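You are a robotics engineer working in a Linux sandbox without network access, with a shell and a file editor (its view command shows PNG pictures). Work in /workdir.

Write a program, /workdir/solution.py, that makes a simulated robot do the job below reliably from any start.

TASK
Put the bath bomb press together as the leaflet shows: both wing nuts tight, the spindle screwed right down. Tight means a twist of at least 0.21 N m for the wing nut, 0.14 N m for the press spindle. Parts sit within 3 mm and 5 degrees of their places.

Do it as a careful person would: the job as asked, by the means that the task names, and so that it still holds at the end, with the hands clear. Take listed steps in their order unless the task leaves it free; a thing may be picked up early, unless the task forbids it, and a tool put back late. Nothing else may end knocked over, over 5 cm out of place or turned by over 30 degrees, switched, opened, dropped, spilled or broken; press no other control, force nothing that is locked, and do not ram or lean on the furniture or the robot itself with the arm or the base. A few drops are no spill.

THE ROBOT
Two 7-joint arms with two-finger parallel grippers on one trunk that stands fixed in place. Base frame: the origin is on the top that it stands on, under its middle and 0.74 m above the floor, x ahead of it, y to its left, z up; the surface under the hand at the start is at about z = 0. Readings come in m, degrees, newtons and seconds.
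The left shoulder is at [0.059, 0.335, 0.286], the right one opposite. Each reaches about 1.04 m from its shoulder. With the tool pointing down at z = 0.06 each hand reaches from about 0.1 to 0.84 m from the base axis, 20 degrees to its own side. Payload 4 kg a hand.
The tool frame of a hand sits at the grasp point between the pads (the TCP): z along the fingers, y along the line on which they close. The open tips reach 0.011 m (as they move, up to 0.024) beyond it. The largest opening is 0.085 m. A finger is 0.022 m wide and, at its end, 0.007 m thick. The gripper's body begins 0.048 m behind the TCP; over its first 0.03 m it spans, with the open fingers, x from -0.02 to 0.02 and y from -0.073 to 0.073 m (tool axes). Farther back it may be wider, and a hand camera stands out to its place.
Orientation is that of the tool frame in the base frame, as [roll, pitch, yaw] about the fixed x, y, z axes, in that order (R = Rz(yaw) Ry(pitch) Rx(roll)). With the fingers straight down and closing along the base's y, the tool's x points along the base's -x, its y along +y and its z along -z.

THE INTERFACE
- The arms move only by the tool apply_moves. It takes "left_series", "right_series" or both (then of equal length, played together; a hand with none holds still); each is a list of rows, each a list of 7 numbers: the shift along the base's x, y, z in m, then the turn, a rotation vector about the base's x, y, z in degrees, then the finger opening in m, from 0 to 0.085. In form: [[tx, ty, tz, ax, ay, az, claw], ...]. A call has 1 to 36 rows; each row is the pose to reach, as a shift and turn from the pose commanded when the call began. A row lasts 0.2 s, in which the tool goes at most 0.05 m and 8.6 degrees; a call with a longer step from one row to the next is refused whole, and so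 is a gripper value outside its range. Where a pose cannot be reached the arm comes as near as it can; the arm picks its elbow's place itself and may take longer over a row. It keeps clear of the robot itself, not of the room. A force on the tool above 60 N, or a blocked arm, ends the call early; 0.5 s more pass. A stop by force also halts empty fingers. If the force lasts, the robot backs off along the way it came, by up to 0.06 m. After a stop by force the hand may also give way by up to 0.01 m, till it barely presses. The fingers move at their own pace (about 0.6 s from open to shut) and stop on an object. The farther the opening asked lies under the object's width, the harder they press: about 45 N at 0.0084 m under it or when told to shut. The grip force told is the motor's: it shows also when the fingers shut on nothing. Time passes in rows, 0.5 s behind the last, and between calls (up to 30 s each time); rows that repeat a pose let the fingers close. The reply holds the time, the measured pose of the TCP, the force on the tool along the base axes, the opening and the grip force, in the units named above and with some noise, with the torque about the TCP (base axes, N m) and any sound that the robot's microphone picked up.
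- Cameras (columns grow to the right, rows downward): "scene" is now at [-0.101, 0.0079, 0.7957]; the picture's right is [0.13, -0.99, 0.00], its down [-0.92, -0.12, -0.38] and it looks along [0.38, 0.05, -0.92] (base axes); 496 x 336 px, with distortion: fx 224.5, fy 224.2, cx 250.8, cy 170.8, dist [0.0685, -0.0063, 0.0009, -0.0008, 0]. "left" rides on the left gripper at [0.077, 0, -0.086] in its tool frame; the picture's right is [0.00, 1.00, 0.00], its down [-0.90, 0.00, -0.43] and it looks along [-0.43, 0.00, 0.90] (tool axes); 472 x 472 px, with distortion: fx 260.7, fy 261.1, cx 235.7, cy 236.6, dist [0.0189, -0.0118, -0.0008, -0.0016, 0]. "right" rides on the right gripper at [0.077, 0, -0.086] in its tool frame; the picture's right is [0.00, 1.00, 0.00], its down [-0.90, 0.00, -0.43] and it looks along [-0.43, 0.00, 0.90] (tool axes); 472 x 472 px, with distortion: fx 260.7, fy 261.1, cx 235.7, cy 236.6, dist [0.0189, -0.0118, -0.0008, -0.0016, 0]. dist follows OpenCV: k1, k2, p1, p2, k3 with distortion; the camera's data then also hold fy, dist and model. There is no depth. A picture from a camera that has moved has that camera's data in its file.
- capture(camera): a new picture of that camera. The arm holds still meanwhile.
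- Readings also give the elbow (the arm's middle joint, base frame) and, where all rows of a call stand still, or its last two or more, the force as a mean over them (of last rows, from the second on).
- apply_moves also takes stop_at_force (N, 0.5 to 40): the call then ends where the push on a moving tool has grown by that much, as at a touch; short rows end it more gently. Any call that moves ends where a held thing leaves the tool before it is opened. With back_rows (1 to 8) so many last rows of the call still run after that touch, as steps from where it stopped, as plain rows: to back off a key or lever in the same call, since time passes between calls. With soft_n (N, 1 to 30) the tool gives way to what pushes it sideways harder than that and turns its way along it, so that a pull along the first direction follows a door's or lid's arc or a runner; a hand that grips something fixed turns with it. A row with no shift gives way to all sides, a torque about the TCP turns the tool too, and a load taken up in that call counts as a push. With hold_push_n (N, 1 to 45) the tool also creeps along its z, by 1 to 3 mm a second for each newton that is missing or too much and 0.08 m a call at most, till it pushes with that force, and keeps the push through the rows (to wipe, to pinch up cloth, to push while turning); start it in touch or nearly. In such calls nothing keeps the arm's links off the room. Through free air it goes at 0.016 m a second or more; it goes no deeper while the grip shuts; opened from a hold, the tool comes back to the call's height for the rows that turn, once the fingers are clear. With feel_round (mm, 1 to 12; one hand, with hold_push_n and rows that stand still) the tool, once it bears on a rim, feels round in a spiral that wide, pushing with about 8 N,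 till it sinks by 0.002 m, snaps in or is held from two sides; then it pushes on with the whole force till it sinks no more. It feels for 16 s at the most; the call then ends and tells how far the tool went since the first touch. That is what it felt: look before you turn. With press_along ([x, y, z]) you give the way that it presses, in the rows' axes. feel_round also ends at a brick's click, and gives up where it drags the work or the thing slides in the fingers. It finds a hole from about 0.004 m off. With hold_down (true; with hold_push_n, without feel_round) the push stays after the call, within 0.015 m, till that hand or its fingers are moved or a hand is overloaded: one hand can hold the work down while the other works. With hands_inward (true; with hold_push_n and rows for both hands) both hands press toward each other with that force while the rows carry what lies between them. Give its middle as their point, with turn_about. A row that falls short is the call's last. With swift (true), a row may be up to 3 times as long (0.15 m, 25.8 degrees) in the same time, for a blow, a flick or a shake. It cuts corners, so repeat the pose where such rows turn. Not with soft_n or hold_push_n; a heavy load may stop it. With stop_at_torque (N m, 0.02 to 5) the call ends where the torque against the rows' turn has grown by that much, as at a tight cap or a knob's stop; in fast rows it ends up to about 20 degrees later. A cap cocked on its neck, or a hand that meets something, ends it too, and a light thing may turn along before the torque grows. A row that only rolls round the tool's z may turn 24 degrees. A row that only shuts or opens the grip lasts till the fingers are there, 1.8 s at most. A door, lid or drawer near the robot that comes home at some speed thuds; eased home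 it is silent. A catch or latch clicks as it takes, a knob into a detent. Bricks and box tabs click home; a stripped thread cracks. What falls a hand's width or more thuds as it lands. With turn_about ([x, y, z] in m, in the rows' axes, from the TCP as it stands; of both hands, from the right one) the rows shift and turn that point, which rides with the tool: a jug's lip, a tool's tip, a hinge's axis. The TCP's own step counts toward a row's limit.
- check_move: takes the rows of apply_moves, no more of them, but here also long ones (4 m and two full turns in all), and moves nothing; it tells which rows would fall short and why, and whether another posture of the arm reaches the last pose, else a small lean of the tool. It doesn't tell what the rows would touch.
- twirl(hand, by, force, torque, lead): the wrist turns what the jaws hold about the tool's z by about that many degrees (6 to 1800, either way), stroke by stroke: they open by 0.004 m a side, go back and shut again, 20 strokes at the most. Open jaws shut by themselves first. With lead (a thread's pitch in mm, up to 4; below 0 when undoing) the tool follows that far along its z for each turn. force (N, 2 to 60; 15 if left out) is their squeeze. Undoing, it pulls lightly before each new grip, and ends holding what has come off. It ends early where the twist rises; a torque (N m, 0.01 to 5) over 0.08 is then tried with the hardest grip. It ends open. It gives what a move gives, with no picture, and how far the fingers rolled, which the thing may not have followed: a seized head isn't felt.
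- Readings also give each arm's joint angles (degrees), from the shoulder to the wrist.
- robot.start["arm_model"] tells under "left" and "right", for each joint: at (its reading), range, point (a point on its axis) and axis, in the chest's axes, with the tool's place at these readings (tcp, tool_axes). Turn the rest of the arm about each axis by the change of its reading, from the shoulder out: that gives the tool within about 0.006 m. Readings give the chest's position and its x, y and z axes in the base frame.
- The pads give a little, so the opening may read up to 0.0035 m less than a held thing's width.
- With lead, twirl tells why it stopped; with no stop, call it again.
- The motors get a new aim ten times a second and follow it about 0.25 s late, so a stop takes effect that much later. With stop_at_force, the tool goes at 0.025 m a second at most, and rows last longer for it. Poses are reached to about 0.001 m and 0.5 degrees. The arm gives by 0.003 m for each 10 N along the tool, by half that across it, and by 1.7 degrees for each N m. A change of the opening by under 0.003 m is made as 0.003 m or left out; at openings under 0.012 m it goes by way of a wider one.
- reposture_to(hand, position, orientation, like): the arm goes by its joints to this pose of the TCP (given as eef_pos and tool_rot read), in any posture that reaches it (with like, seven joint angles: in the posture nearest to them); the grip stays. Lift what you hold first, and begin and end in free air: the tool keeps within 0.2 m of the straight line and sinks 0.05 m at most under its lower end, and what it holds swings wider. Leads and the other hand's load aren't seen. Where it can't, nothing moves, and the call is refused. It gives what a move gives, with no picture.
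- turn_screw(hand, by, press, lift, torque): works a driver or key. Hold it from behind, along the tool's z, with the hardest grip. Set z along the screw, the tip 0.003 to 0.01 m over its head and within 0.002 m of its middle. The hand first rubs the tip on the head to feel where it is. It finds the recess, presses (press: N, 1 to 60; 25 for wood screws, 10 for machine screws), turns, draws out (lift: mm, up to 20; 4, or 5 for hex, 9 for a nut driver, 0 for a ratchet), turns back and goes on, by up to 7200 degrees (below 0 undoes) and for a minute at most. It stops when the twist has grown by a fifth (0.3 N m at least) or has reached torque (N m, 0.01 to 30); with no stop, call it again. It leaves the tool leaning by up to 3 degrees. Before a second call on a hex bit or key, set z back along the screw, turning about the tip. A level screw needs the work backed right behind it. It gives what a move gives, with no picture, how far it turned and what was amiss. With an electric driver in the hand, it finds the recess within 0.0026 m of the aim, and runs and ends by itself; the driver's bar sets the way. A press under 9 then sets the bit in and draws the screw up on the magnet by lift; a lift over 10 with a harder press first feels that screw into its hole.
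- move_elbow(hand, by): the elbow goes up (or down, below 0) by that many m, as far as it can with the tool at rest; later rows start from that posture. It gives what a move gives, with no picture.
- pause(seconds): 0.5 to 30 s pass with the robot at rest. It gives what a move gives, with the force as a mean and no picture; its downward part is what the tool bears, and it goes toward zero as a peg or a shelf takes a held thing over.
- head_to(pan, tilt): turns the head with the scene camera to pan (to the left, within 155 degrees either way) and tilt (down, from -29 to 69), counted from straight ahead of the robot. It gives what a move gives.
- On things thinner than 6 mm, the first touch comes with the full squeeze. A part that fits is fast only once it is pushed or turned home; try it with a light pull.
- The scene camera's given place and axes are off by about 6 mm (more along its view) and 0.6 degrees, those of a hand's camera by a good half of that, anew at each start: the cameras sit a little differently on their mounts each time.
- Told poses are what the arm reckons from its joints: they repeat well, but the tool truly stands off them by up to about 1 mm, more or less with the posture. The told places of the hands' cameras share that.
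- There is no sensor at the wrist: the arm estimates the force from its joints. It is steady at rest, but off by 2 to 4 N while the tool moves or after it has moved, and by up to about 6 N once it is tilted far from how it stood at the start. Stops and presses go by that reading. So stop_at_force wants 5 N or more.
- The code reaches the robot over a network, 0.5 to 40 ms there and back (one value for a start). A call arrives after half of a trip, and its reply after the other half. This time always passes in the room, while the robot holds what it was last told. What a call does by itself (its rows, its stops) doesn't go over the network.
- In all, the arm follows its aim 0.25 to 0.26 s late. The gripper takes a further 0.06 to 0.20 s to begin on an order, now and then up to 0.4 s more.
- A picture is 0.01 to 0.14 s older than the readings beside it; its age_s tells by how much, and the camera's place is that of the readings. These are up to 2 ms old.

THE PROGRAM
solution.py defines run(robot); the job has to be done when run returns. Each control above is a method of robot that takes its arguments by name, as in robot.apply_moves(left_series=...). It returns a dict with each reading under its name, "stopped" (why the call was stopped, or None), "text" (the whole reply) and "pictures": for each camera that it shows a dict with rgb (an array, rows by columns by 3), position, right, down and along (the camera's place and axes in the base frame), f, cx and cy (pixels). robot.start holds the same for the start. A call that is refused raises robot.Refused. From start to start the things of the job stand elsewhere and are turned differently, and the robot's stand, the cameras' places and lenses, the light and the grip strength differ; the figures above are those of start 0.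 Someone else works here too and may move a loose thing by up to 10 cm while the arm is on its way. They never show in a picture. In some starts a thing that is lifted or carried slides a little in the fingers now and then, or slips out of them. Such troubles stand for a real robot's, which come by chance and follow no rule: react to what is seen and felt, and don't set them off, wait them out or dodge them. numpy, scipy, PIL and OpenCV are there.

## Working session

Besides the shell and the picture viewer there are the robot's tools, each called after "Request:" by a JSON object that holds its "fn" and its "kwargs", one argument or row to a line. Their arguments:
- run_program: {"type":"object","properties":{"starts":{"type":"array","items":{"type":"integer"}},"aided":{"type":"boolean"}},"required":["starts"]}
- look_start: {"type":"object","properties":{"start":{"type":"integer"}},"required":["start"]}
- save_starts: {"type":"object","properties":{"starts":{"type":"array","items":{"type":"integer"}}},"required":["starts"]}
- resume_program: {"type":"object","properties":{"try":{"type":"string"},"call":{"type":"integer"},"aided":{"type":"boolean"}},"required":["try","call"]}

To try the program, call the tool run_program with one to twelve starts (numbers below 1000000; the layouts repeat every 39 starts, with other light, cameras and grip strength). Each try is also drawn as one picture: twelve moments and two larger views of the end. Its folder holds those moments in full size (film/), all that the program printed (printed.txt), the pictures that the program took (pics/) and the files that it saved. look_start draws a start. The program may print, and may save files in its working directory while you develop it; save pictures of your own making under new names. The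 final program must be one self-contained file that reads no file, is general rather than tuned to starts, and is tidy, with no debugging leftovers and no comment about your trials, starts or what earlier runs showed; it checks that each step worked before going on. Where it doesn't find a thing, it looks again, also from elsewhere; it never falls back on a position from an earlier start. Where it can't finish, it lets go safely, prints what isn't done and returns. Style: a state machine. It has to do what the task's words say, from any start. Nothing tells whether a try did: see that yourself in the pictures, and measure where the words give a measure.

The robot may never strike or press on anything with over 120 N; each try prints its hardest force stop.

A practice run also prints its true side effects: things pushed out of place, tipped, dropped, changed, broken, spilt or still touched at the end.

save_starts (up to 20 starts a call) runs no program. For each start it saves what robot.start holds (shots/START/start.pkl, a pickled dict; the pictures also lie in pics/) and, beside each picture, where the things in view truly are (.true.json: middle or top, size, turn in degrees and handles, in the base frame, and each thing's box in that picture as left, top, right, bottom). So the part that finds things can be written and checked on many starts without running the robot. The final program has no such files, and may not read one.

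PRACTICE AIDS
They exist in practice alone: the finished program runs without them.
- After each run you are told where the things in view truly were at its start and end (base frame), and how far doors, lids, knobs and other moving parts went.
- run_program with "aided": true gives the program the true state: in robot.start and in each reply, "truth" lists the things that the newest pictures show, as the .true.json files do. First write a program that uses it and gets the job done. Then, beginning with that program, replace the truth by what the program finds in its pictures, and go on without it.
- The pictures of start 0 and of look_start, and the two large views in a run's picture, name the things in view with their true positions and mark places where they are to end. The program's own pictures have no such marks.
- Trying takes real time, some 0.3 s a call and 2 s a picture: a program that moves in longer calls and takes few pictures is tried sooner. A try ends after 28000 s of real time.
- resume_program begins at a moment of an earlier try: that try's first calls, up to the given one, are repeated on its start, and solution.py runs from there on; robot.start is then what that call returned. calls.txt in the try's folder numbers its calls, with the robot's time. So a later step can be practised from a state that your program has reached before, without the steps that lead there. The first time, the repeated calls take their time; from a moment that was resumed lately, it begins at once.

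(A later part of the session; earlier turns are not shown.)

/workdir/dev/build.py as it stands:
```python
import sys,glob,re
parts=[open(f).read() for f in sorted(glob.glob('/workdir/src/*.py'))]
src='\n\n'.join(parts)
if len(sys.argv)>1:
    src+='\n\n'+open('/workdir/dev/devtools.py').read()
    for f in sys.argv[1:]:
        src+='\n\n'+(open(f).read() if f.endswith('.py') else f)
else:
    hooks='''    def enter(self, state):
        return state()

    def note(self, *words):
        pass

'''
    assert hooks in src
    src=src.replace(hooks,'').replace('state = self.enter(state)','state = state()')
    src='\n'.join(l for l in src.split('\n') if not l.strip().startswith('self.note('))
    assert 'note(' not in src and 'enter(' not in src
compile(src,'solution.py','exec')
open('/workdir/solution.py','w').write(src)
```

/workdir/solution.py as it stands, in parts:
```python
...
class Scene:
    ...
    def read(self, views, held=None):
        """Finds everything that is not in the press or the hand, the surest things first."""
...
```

Request:
{"fn": "run_program", "kwargs": {
  "starts": [96,99,89,85,42,90,117,118,119,120,122,127],
  "aided": true
}}

```text
start 96: the program ran to its end; ended at 1686 s after 1008 calls; force stops 0; side effects: none; picture: runs/034_start96/film.png
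truly, at the start (base frame, m): press base middle [0.216, 0.138, 0.085], turned -105.0 degrees; riser ring middle [0.23, 0.314, 0.015], turned -94.0 degrees; lower die middle [0.283, 0.509, 0.027], turned -104.0 degrees; mould sleeve middle [0.361, 0.251, 0.035], turned 81.0 degrees; upper die middle [0.396, 0.466, 0.028], turned -90.0 degrees; press platen middle [0.182, -0.107, 0.024], turned -90.0 degrees; cross bar middle [0.247, -0.108, 0.029], turned -90.0 degrees; return spring middle [0.328, 0.387, 0.059], turned -94.0 degrees; return spring middle [0.333, 0.462, 0.059], turned -94.0 degrees; press spindle middle [0.276, -0.26, 0.016], turned 136.0 degrees; wing nut middle [0.32, -0.017, 0.015], turned -106.0 degrees; wing nut middle [0.338, -0.105, 0.009], turned -32.0 degrees; leaflet middle [0.526, 0.159, 0.133], turned -86.0 degrees; die and spring board middle [0.283, 0.39, 0.018], turned -94.0 degrees; bar and nut board middle [0.242, -0.108, 0.021], turned -90.0 degrees
truly, at the end (base frame, m): press base middle [0.216, 0.137, 0.085], turned -105.0 degrees; riser ring middle [0.216, 0.137, 0.023], turned -56.0 degrees; mould sleeve middle [0.215, 0.138, 0.061], turned 41.0 degrees; upper die middle [0.215, 0.138, 0.092], turned -59.0 degrees; press platen middle [0.216, 0.137, 0.122], turned -105.0 degrees; cross bar middle [0.215, 0.138, 0.151], turned -105.0 degrees; return spring middle [0.197, 0.07, 0.067], turned -141.0 degrees; return spring middle [0.234, 0.205, 0.067], turned -128.0 degrees; press spindle middle [0.215, 0.138, 0.165], turned -45.0 degrees; wing nut middle [0.234, 0.205, 0.166], turned 95.0 degrees; wing nut middle [0.198, 0.07, 0.166], turned 131.0 degrees; die and spring board middle [0.283, 0.389, 0.018], turned -94.0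 degrees

start 99: the program ran to its end; ended at 1269 s after 728 calls; force stops 0; side effects: none; picture: runs/034_start99/film.png
truly, at the start (base frame, m): press base middle [0.374, -0.032, 0.085], turned 6.0 degrees; riser ring middle [0.392, 0.191, 0.015], turned 22.0 degrees; lower die middle [0.445, 0.354, 0.024], turned 20.0 degrees; mould sleeve middle [0.32, 0.262, 0.039], turned 30.0 degrees; upper die middle [0.312, 0.363, 0.032], turned 95.0 degrees; press platen middle [0.257, -0.282, 0.024], turned -81.0 degrees; cross bar middle [0.321, -0.271, 0.029], turned -81.0 degrees; return spring middle [0.404, 0.281, 0.059], turned -75.0 degrees; return spring middle [0.385, 0.353, 0.059], turned -75.0 degrees; press spindle middle [0.473, -0.367, 0.021], turned -29.0 degrees; wing nut middle [0.355, -0.135, 0.007], turned 113.0 degrees; wing nut middle [0.375, -0.242, 0.017], turned -81.0 degrees; leaflet middle [0.61, -0.046, 0.133], turned -86.0 degrees; bar and nut board middle [0.316, -0.272, 0.021], turned -81.0 degrees; die and spring board middle [0.361, 0.269, 0.018], turned -75.0 degrees
truly, at the end (base frame, m): press base middle [0.375, -0.032, 0.085], turned 6.0 degrees; riser ring middle [0.374, -0.033, 0.023], turned -32.0 degrees; mould sleeve middle [0.375, -0.032, 0.061], turned 29.0 degrees; upper die middle [0.375, -0.033, 0.092], turned 105.0 degrees; press platen middle [0.374, -0.032, 0.122], turned 6.0 degrees; cross bar middle [0.375, -0.032, 0.151], turned -174.0 degrees; return spring middle [0.305, -0.039, 0.067], turned -73.0 degrees; return spring middle [0.444, -0.026, 0.067], turned -51.0 degrees; press spindle middle [0.375, -0.032, 0.165], turned -144.0 degrees; wing nut middle [0.444, -0.025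, 0.166], turned 175.0 degrees; wing nut middle [0.305, -0.039, 0.166], turned 117.0 degrees; bar and nut board middle [0.317, -0.273, 0.021], turned -81.0 degrees; die and spring board middle [0.361, 0.269, 0.018], turned -75.0 degrees

start 89: the program ran to its end; ended at 1304 s after 737 calls; force stops 0; side effects: none; picture: runs/034_start89/film.png
truly, at the start (base frame, m): press base middle [0.2, 0.091, 0.085], turned -168.0 degrees; riser ring middle [0.381, 0.495, 0.012], turned -174.0 degrees; lower die middle [0.227, 0.256, 0.027], turned 95.0 degrees; mould sleeve middle [0.277, 0.333, 0.039], turned 176.0 degrees; upper die middle [0.191, 0.354, 0.029], turned -178.0 degrees; press platen middle [0.228, -0.12, 0.024], turned -90.0 degrees; cross bar middle [0.293, -0.12, 0.029], turned -90.0 degrees; return spring middle [0.337, 0.361, 0.059], turned -90.0 degrees; return spring middle [0.337, 0.436, 0.059], turned -90.0 degrees; press spindle middle [0.399, -0.254, 0.021], turned -19.0 degrees; wing nut middle [0.366, 0.011, 0.01], turned 142.0 degrees; wing nut middle [0.374, -0.122, 0.014], turned -73.0 degrees; leaflet middle [0.564, 0.137, 0.133], turned -93.0 degrees; die and spring board middle [0.292, 0.361, 0.018], turned -90.0 degrees; bar and nut board middle [0.288, -0.12, 0.021], turned -90.0 degrees
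truly, at the end (base frame, m): press base middle [0.201, 0.091, 0.085], turned -168.0 degrees; riser ring middle [0.2, 0.09, 0.023], turned -123.0 degrees; mould sleeve middle [0.201, 0.09, 0.061], turned 165.0 degrees; upper die middle [0.202, 0.091, 0.092], turned -131.0 degrees; press platen middle [0.201, 0.09, 0.122], turned -168.0 degrees; cross bar middle [0.201, 0.091, 0.151], turned -168.0 degrees; return spring middle [0.27, 0.105, 0.067], turned -73.0 degrees; return spring middle [0.131, 0.076, 0.067], turned -57.0 degrees; press spindle middle [0.201, 0.091, 0.165], turned -108.0 degrees; wing nut middle [0.132, 0.076, 0.166], turned -158.0 degrees; wing nut middle [0.269, 0.105, 0.166], turned -15.0 degrees; die and spring board middle [0.292, 0.361, 0.018], turned -90.0 degrees

start 85: the program ran to its end; ended at 1330 s after 756 calls; force stops 0; side effects: none; picture: runs/034_start85/film.png
truly, at the start (base frame, m): press base middle [0.29, -0.072, 0.085], turned 71.0 degrees; riser ring middle [0.193, 0.107, 0.015], turned -24.0 degrees; lower die middle [0.383, 0.241, 0.023], turned 78.0 degrees; mould sleeve middle [0.187, 0.231, 0.039], turned -156.0 degrees; upper die middle [0.303, 0.313, 0.028], turned 74.0 degrees; press platen middle [0.197, -0.35, 0.024], turned -91.0 degrees; cross bar middle [0.262, -0.351, 0.029], turned -91.0 degrees; return spring middle [0.321, 0.174, 0.059], turned -89.0 degrees; return spring middle [0.321, 0.249, 0.059], turned -89.0 degrees; press spindle middle [0.415, -0.433, 0.021], turned -82.0 degrees; wing nut middle [0.387, -0.245, 0.007], turned 141.0 degrees; wing nut middle [0.308, -0.359, 0.015], turned -96.0 degrees; leaflet middle [0.548, -0.143, 0.133], turned -97.0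 degrees; bar and nut board middle [0.257, -0.351, 0.021], turned -91.0 degrees
truly, at the end (base frame, m): press base middle [0.29, -0.072, 0.085], turned 71.0 degrees; riser ring middle [0.29, -0.072, 0.023], turned 12.0 degrees; mould sleeve middle [0.29, -0.072, 0.061], turned 156.0 degrees; upper die middle [0.29, -0.072, 0.092], turned 131.0 degrees; press platen middle [0.291, -0.072, 0.122], turned -109.0 degrees; cross bar middle [0.291, -0.072, 0.151], turned -109.0 degrees; return spring middle [0.268, -0.139, 0.067], turned -94.0 degrees; return spring middle [0.313, -0.006, 0.067], turned -103.0 degrees; press spindle middle [0.291, -0.072, 0.165], turned -123.0 degrees; wing nut middle [0.312, -0.006, 0.166], turned 137.0 degrees; wing nut middle [0.268, -0.139, 0.166], turned 150.0 degrees; bar and nut board middle [0.275, -0.352, 0.021], turned -92.0 degrees

start 42: the program ran to its end; ended at 1350 s after 749 calls; force stops 0; side effects: none; picture: runs/034_start42/film.png
truly, at the start (base frame, m): press base middle [0.26, 0.131, 0.085], turned -165.0 degrees; riser ring middle [0.316, 0.334, 0.015], turned 18.0 degrees; lower die middle [0.244, 0.489, 0.027], turned 69.0 degrees; mould sleeve middle [0.418, 0.352, 0.035], turned 166.0 degrees; upper die middle [0.314, 0.421, 0.032], turned -2.0 degrees; press platen middle [0.266, -0.113, 0.024], turned -94.0 degrees; cross bar middle [0.331, -0.117, 0.029], turned -94.0 degrees; return spring middle [0.362, 0.405, 0.059], turned -103.0 degrees; return spring middle [0.379, 0.478, 0.059], turned -103.0 degrees; press spindle middle [0.348, -0.256, 0.015], turned 89.0 degrees; wing nut middle [0.39, 0.011, 0.007], turned -86.0 degrees; wing nut middle [0.388, -0.07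, 0.015], turned -19.0 degrees; bar and nut board middle [0.326, -0.117, 0.021], turned -94.0 degrees; leaflet middle [0.635, 0.205, 0.133], turned -90.0 degrees; die and spring board middle [0.318, 0.415, 0.018], turned -103.0 degrees
truly, at the end (base frame, m): press base middle [0.261, 0.131, 0.085], turned -165.0 degrees; riser ring middle [0.261, 0.13, 0.023], turned 35.0 degrees; mould sleeve middle [0.261, 0.131, 0.061], turned 145.0 degrees; upper die middle [0.261, 0.13, 0.092], turned 11.0 degrees; press platen middle [0.261, 0.131, 0.122], turned -165.0 degrees; cross bar middle [0.26, 0.131, 0.151], turned -165.0 degrees; return spring middle [0.329, 0.149, 0.067], turned -106.0 degrees; return spring middle [0.193, 0.112, 0.067], turned -103.0 degrees; press spindle middle [0.26, 0.131, 0.165], turned -45.0 degrees; wing nut middle [0.193, 0.112, 0.166], turned 150.0 degrees; wing nut middle [0.328, 0.149, 0.166], turned 43.0 degrees; die and spring board middle [0.318, 0.415, 0.018], turned -103.0 degrees

start 90: the program ran to its end; ended at 1455 s after 812 calls; force stops 0; side effects: none; picture: runs/034_start90/film.png
truly, at the start (base frame, m): press base middle [0.257, 0.179, 0.085], turned -159.0 degrees; riser ring middle [0.195, 0.344, 0.015], turned -100.0 degrees; lower die middle [0.239, 0.535, 0.027], turned -21.0 degrees; mould sleeve middle [0.286, 0.327, 0.039], turned -100.0 degrees; upper die middle [0.241, 0.445, 0.032], turned 77.0 degrees; press platen middle [0.116, -0.103, 0.024], turned -87.0 degrees; cross bar middle [0.181, -0.099, 0.029], turned -87.0 degrees; return spring middle [0.301, 0.406, 0.059], turned -100.0 degrees; return spring middle [0.314, 0.48, 0.059], turned -100.0 degrees; press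 spindle middle [0.341, -0.105, 0.021], turned 102.0 degrees; wing nut middle [0.205, 0.02, 0.015], turned 122.0 degrees; wing nut middle [0.267, -0.015, 0.007], turned -49.0 degrees; leaflet middle [0.494, 0.214, 0.133], turned -93.0 degrees; die and spring board middle [0.256, 0.414, 0.018], turned -100.0 degrees; bar and nut board middle [0.176, -0.099, 0.021], turned -87.0 degrees
truly, at the end (base frame, m): press base middle [0.257, 0.179, 0.085], turned -159.0 degrees; riser ring middle [0.257, 0.178, 0.023], turned -110.0 degrees; mould sleeve middle [0.257, 0.179, 0.061], turned -57.0 degrees; upper die middle [0.257, 0.179, 0.092], turned 100.0 degrees; press platen middle [0.258, 0.178, 0.122], turned -159.0 degrees; cross bar middle [0.257, 0.178, 0.151], turned -159.0 degrees; return spring middle [0.192, 0.153, 0.067], turned -146.0 degrees; return spring middle [0.323, 0.204, 0.067], turned -116.0 degrees; press spindle middle [0.257, 0.178, 0.165], turned 141.0 degrees; wing nut middle [0.192, 0.154, 0.166], turned 118.0 degrees; wing nut middle [0.322, 0.204, 0.166], turned 122.0 degrees; die and spring board middle [0.256, 0.414, 0.018], turned -100.0 degrees

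start 117: the program ran to its end; ended at 1286 s after 697 calls; force stops 0; side effects: none; picture: runs/034_start117/film.png
truly, at the start (base frame, m): press base middle [0.265, 0.102, 0.085], turned 19.0 degrees; riser ring middle [0.291, 0.339, 0.015], turned 59.0 degrees; lower die middle [0.25, 0.457, 0.027], turned 96.0 degrees; mould sleeve middle [0.372, 0.287, 0.039], turned -89.0 degrees; upper die middle [0.432, 0.435, 0.028], turned 100.0 degrees; press platen middle [0.266, -0.181, 0.024], turned -97.0 degrees; cross bar middle [0.33, -0.188, 0.029], turned -97.0 degrees; return spring middle [0.37, 0.367, 0.059], turned -89.0 degrees; return spring middle [0.368, 0.442, 0.059], turned -89.0 degrees; press spindle middle [0.436, -0.291, 0.021], turned 153.0 degrees; wing nut middle [0.412, -0.035, 0.007], turned -96.0 degrees; wing nut middle [0.408, -0.109, 0.015], turned -112.0 degrees; leaflet middle [0.588, 0.098, 0.133], turned -99.0 degrees; die and spring board middle [0.325, 0.366, 0.018], turned -89.0 degrees; bar and nut board middle [0.325, -0.188, 0.021], turned -97.0 degrees
truly, at the end (base frame, m): press base middle [0.265, 0.102, 0.085], turned 19.0 degrees; mould sleeve middle [0.264, 0.102, 0.061], turned -66.0 degrees; press platen middle [0.265, 0.102, 0.122], turned -161.0 degrees; cross bar middle [0.265, 0.103, 0.151], turned 19.0 degrees; return spring middle [0.199, 0.08, 0.067], turned -79.0 degrees; press spindle middle [0.265, 0.103, 0.165], turned -116.0 degrees; wing nut middle [0.199, 0.079, 0.166], turned -46.0 degrees; die and spring board middle [0.325, 0.366, 0.018], turned -89.0 degrees

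start 118: the program ran to its end; ended at 1435 s after 825 calls; force stops 0; side effects: none; picture: runs/034_start118/film.png
truly, at the start (base frame, m): press base middle [0.186, 0.032, 0.085], turned 11.0 degrees; riser ring middle [0.169, 0.203, 0.015], turned -92.0 degrees; lower die middle [0.175, 0.363, 0.027], turned -92.0 degrees; mould sleeve middle [0.305, 0.214, 0.039], turned -38.0 degrees; upper die middle [0.186, 0.292, 0.032], turned 142.0 degrees; press platen middle [0.208, -0.275, 0.024], turned -65.0 degrees; cross bar middle [0.266, -0.247, 0.029], turned -65.0 degrees; return spring middle [0.265, 0.279, 0.059], turned -92.0 degrees; return spring middle [0.268, 0.354, 0.059], turned -92.0 degrees; press spindle middle [0.34, -0.257, 0.046], turned -146.0 degrees; wing nut middle [0.335, -0.084, 0.007], turned -164.0 degrees; wing nut middle [0.34, -0.174, 0.007], turned 153.0 degrees; leaflet middle [0.519, 0.018, 0.133], turned -87.0 degrees; bar and nut board middle [0.262, -0.249, 0.021], turned -65.0 degrees; die and spring board middle [0.22, 0.281, 0.018], turned -92.0 degrees
truly, at the end (base frame, m): press base middle [0.186, 0.032, 0.085], turned 12.0 degrees; riser ring middle [0.186, 0.032, 0.023], turned -99.0 degrees; mould sleeve middle [0.186, 0.032, 0.061], turned -85.0 degrees; upper die middle [0.185, 0.032, 0.092], turned 149.0 degrees; press platen middle [0.186, 0.032, 0.122], turned 12.0 degrees; cross bar middle [0.186, 0.032, 0.151], turned 12.0 degrees; return spring middle [0.254, 0.047, 0.067], turned -92.0 degrees; return spring middle [0.118, 0.018, 0.067], turned -132.0 degrees; press spindle middle [0.186, 0.032, 0.165], turned 132.0 degrees; wing nut middle [0.255, 0.046, 0.166], turned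 -18.0 degrees; wing nut middle [0.117, 0.018, 0.166], turned 80.0 degrees; die and spring board middle [0.22, 0.281, 0.018], turned -92.0 degrees; bar and nut board middle [0.262, -0.249, 0.021], turned -65.0 degrees

start 119: the program ran to its end; ended at 1233 s after 674 calls; force stops 0; side effects: none; picture: runs/034_start119/film.png
truly, at the start (base frame, m): press base middle [0.248, 0.138, 0.085], turned 2.0 degrees; riser ring middle [0.24, 0.306, 0.012], turned 105.0 degrees; lower die middle [0.405, 0.523, 0.024], turned 129.0 degrees; mould sleeve middle [0.444, 0.312, 0.035], turned 137.0 degrees; upper die middle [0.273, 0.406, 0.032], turned -78.0 degrees; press platen middle [0.208, -0.075, 0.024], turned -104.0 degrees; cross bar middle [0.271, -0.091, 0.029], turned -104.0 degrees; return spring middle [0.364, 0.426, 0.059], turned -78.0 degrees; return spring middle [0.348, 0.499, 0.059], turned -78.0 degrees; press spindle middle [0.453, -0.141, 0.021], turned -2.0 degrees; wing nut middle [0.384, -0.038, 0.007], turned 107.0 degrees; wing nut middle [0.332, -0.086, 0.017], turned -104.0 degrees; leaflet middle [0.623, 0.117, 0.133], turned -90.0 degrees; die and spring board middle [0.32, 0.416, 0.018], turned -78.0 degrees; bar and nut board middle [0.266, -0.09, 0.021], turned -104.0 degrees
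truly, at the end (base frame, m): press base middle [0.248, 0.138, 0.085], turned 2.0 degrees; riser ring middle [0.249, 0.139, 0.023], turned 50.0 degrees; mould sleeve middle [0.249, 0.138, 0.061], turned 168.0 degrees; upper die middle [0.249, 0.138, 0.092], turned -119.0 degrees; press platen middle [0.249, 0.138, 0.122], turned -178.0 degrees; cross bar middle [0.248, 0.138, 0.151], turned -177.0 degrees; return spring middle [0.179, 0.136, 0.067], turned -84.0 degrees; return spring middle [0.318, 0.141, 0.067], turned -95.0 degrees; press spindle middle [0.248, 0.138, 0.165], turned 138.0 degrees; wing nut middle [0.318, 0.141, 0.166], turned 160.0 degrees; wing nut middle [0.178, 0.135, 0.166], turned -74.0 degrees; die and spring board middle [0.32, 0.416, 0.018], turned -78.0 degrees

start 120: the program ran to its end; ended at 1270 s after 732 calls; force stops 0; side effects: none; picture: runs/034_start120/film.png
truly, at the start (base frame, m): press base middle [0.26, 0.131, 0.085], turned -165.0 degrees; riser ring middle [0.316, 0.334, 0.015], turned 18.0 degrees; lower die middle [0.244, 0.489, 0.027], turned 69.0 degrees; mould sleeve middle [0.418, 0.352, 0.035], turned 166.0 degrees; upper die middle [0.314, 0.421, 0.032], turned -2.0 degrees; press platen middle [0.266, -0.113, 0.024], turned -94.0 degrees; cross bar middle [0.331, -0.117, 0.029], turned -94.0 degrees; return spring middle [0.362, 0.405, 0.059], turned -103.0 degrees; return spring middle [0.379, 0.478, 0.059], turned -103.0 degrees; press spindle middle [0.348, -0.256, 0.015], turned 89.0 degrees; wing nut middle [0.39, 0.011, 0.007], turned -86.0 degrees; wing nut middle [0.388, -0.07, 0.015], turned -19.0 degrees; bar and nut board middle [0.326, -0.117, 0.021], turned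 -94.0 degrees; leaflet middle [0.635, 0.205, 0.133], turned -90.0 degrees; die and spring board middle [0.318, 0.415, 0.018], turned -103.0 degrees
truly, at the end (base frame, m): press base middle [0.26, 0.131, 0.085], turned -165.0 degrees; riser ring middle [0.261, 0.131, 0.023], turned -23.0 degrees; mould sleeve middle [0.261, 0.13, 0.061], turned 131.0 degrees; upper die middle [0.261, 0.13, 0.092], turned -3.0 degrees; press platen middle [0.261, 0.131, 0.122], turned -164.0 degrees; cross bar middle [0.261, 0.13, 0.151], turned -165.0 degrees; return spring middle [0.328, 0.149, 0.067], turned -120.0 degrees; return spring middle [0.193, 0.112, 0.067], turned -99.0 degrees; press spindle middle [0.261, 0.13, 0.165], turned -60.0 degrees; wing nut middle [0.328, 0.149, 0.166], turned 173.0 degrees; wing nut middle [0.193, 0.112, 0.166], turned 126.0 degrees; die and spring board middle [0.318, 0.415, 0.018], turned -103.0 degrees

start 122: the program ran to its end; ended at 1491 s after 857 calls; force stops 0; side effects: none; picture: runs/034_start122/film.png
truly, at the start (base frame, m): press base middle [0.253, 0.17, 0.085], turned 25.0 degrees; riser ring middle [0.16, 0.409, 0.015], turned -2.0 degrees; lower die middle [0.276, 0.542, 0.024], turned 102.0 degrees; mould sleeve middle [0.351, 0.337, 0.036], turned 60.0 degrees; upper die middle [0.238, 0.421, 0.032], turned 166.0 degrees; press platen middle [0.127, -0.118, 0.024], turned -83.0 degrees; cross bar middle [0.191, -0.11, 0.029], turned -83.0 degrees; return spring middle [0.294, 0.407, 0.059], turned -92.0 degrees; return spring middle [0.296, 0.482, 0.059], turned -92.0 degrees; press spindle middle [0.275, -0.196, 0.021], turned 120.0 degrees; wing nut middle [0.251, 0.017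, 0.015], turned -11.0 degrees; wing nut middle [0.246, -0.083, 0.017], turned -83.0 degrees; leaflet middle [0.525, 0.067, 0.133], turned -92.0 degrees; bar and nut board middle [0.186, -0.111, 0.021], turned -83.0 degrees; die and spring board middle [0.249, 0.409, 0.018], turned -92.0 degrees
truly, at the end (base frame, m): press base middle [0.253, 0.17, 0.085], turned 25.0 degrees; riser ring middle [0.252, 0.169, 0.023], turned -37.0 degrees; mould sleeve middle [0.252, 0.17, 0.061], turned 85.0 degrees; upper die middle [0.252, 0.17, 0.092], turned 97.0 degrees; press platen middle [0.253, 0.169, 0.122], turned -155.0 degrees; cross bar middle [0.253, 0.169, 0.151], turned -155.0 degrees; return spring middle [0.19, 0.141, 0.067], turned -137.0 degrees; return spring middle [0.316, 0.199, 0.067], turned -102.0 degrees; press spindle middle [0.253, 0.169, 0.165], turned 25.0 degrees; wing nut middle [0.316, 0.2, 0.166], turned -120.0 degrees; wing nut middle [0.189, 0.14, 0.166], turned -49.0 degrees; die and spring board middle [0.249, 0.409, 0.018], turned -92.0 degrees

start 127: the program ran to its end; ended at 1673 s after 946 calls; force stops 0; side effects: none; picture: runs/034_start127/film.png
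truly, at the start (base frame, m): press base middle [0.151, 0.16, 0.085], turned -88.0 degrees; riser ring middle [0.167, 0.335, 0.013], turned 175.0 degrees; lower die middle [0.222, 0.559, 0.027], turned 38.0 degrees; mould sleeve middle [0.307, 0.339, 0.039], turned -130.0 degrees; upper die middle [0.226, 0.461, 0.032], turned -89.0 degrees; press platen middle [0.16, -0.091, 0.024], turned -111.0 degrees; cross bar middle [0.221, -0.114, 0.029], turned -111.0 degrees; return spring middle [0.322, 0.433, 0.059], turned -97.0 degrees; return spring middle [0.331, 0.507, 0.059], turned -97.0 degrees; press spindle middle [0.296, -0.202, 0.015], turned 175.0 degrees; wing nut middle [0.315, -0.036, 0.014], turned 12.0 degrees; wing nut middle [0.282, -0.117, 0.017], turned -111.0 degrees; leaflet middle [0.525, 0.174, 0.133], turned -91.0 degrees; bar and nut board middle [0.216, -0.113, 0.021], turned -111.0 degrees; die and spring board middle [0.277, 0.438, 0.018], turned -97.0 degrees
truly, at the end (base frame, m): press base middle [0.166, 0.143, 0.085], turned -89.0 degrees; riser ring middle [0.166, 0.143, 0.023], turned 109.0 degrees; mould sleeve middle [0.166, 0.143, 0.061], turned -142.0 degrees; upper die middle [0.166, 0.143, 0.092], turned 180.0 degrees; press platen middle [0.166, 0.143, 0.122], turned -88.0 degrees; cross bar middle [0.166, 0.142, 0.151], turned 91.0 degrees; return spring middle [0.167, 0.074, 0.067], turned -125.0 degrees; return spring middle [0.164, 0.213, 0.067], turned -131.0 degrees; press spindle middle [0.166, 0.142, 0.165], turned 91.0 degrees; wing nut middle [0.164, 0.213, 0.166], turned -32.0 degrees; wing nut middle [0.168, 0.073, 0.166], turned -167.0 degrees; die and spring board middle [0.277, 0.438, 0.018], turned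 -97.0 degrees
```

```bash
cd /workdir; python3 dev/build.py; python3 dev/ev.py 034_ | grep -v "^   8scr" | cut -c1-620; grep -c "DETOUR" runs/031_*/dev.txt | awk -F: '{s+=$2} END{print "detours 031:",s}'; grep -c "DETOUR" runs/034_*/dev.txt | awk -F: '{s+=$2} END{print "detours 034:",s}'
```

```text
== 034_start117 [695 t=1280 cpu=140] 11 finish spindle states [10, 9, 10, 10, 9, 9, 9, 9, 16, 16, 16, 2]
   307:8han; 423:DETOUR; 443:9han; 558:10loc seen0.10; 558:10loc seen0.31; 591:10car block0.00; 623:10ins felt; 623:10ins felt
== 034_start118 [823 t=1429 cpu=144] 11 finish spindle states [10, 15, 10, 10, 9, 9, 9, 16, 28, 16, 9, 2]
   145:2ins felt; 314:7car SLIP; 314:7car!the left arm did not arrive; 319:7sur; 399:8nud; 424:8nud; 450:8han; 473:8han; 607:9han; 644:9car held0.30; 650:9ins felt
== 034_start119 [672 t=1225 cpu=116] 11 finish spindle states [16, 9, 10, 10, 9, 9, 9, 9, 9, 16, 15, 2]
   0:DETOUR; 440:9han; 599:10ins felt; 599:10ins felt
== 034_start120 [730 t=1264 cpu=117] 11 finish spindle states [16, 9, 10, 10, 9, 9, 9, 9, 16, 16, 15, 2]
   148:2ins felt; 361:8han; 371:8car held0.18; 464:DETOUR; 489:9han; 623:10car block0.00
== 034_start122 [855 t=1487 cpu=237] 11 finish spindle states [16, 34, 10, 10, 9, 9, 9, 9, 9, 15, 21, 2]
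   110:1car SLIP; 110:1car!the left arm did not arrive; 114:1sur; 182:1loc seen0.16; 182:1loc seen0.16; 196:1cho!the lower die is not in sight; 197:1sur; 700:DETOUR
== 034_start127 [944 t=1668 cpu=249] 11 finish spindle states [19, 9, 10, 10, 9, 9, 24, 9, 9, 16, 21, 2]
   34:0mak; 41:0sur; 263:4ins SLIP; 263:4ins!the spring is not in the fingers; 319:6gra SLIP; 319:6gra!the platen is not in the fingers; 326:6sur; 380:6car SLIP; 380:6car!the left arm did not arrive; 385:6sur; 425:6nud; 600:DETOUR; 623:9han; 623:9han SLIP; 623:9han!the left arm did not arrive; 628:9sur; 772:10gra SLIP; 772:10gra!the spindle is not in the fingers; 779:10sur; 870:10ins felt; 870:10ins felt
== 034_start42 [747 t=1344 cpu=160] 11 finish spindle states [22, 9, 10, 10, 9, 9, 9, 9, 16, 16, 15, 2]
   71:0gra!the hand met something on its way to the riser ring; 74:0sur; 393:8han; 514:9han; 641:10car block0.00
== 034_start85 [754 t=1322 cpu=140] 11 finish spindle states [10, 9, 10, 10, 9, 9, 13, 9, 16, 16, 21, 2]
   247:6mak; 256:6sur; 378:8han; 504:9han
== 034_start89 [735 t=1298 cpu=151] 11 finish spindle states [10, 9, 10, 17, 9, 9, 9, 9, 15, 16, 15, 2]
   145:3car SLIP; 145:3car!the right arm did not arrive; 150:3sur; 406:8car held0.30; 475:DETOUR; 502:9han; 628:10car block0.00; 640:DETOUR
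== 034_start90 [810 t=1451 cpu=183] 11 finish spindle states [10, 9, 10, 10, 9, 9, 9, 9, 19, 23, 21, 2]
   323:8nud; 354:8han; 393:DETOUR; 494:9han; 494:9han SLIP; 494:9han!the right arm did not arrive; 499:9sur; 554:9han; 588:DETOUR
== 034_start96 [1006 t=1679 cpu=210] 11 finish spindle states [10, 9, 10, 17, 9, 9, 9, 9, 23, 39, 30, 2]
   152:3car SLIP; 152:3car!the left arm did not arrive; 157:3sur; 379:8han; 402:8han; 518:DETOUR; 540:9han; 555:9ins SLIP; 555:9ins!the wing nut is not in the fingers; 558:9sur; 612:9car SLIP; 612:9car!the right arm did not arrive; 616:9sur; 664:9han; 688:9han; 821:10car held0.31; 828:10ins felt; 828:10ins felt; 828:10ins!the spindle did not go home; 838:10car held0.23; 838:10car!the spindle does not lie in the fingers as it should; 841:10car held0.20; 841:10car!the spindle does not lie in the fingers as it should; 844:10car held0.17; 852:10sur
== 034_start99 [726 t=1264 cpu=135] 11 finish spindle states [10, 9, 10, 10, 16, 9, 9, 9, 9, 23, 15, 2]
   0:DETOUR; 184:4car SLIP; 184:4car!the left arm did not arrive; 188:4sur; 283:5ins felt; 389:8ins felt; 479:9han; 501:9han; 628:10car block0.00
detours 031: 9
detours 034: 11
```

```bash
cd /workdir && python3 dev/build.py && wc -l solution.py && python3 -c "import ast;ast.parse(open('solution.py').read())" && md5sum solution.py && cp solution.py dev/solution_035.py && rm -rf dev/src_035 && cp -r src dev/src_035 && grep -n "open(\|truth\|pickle\|imwrite" solution.py | head; ls runs | tail -3
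```

```text
2435 solution.py
5b767ae5260b126ca1666d0558374bac  solution.py
034_start90
034_start96
034_start99
```

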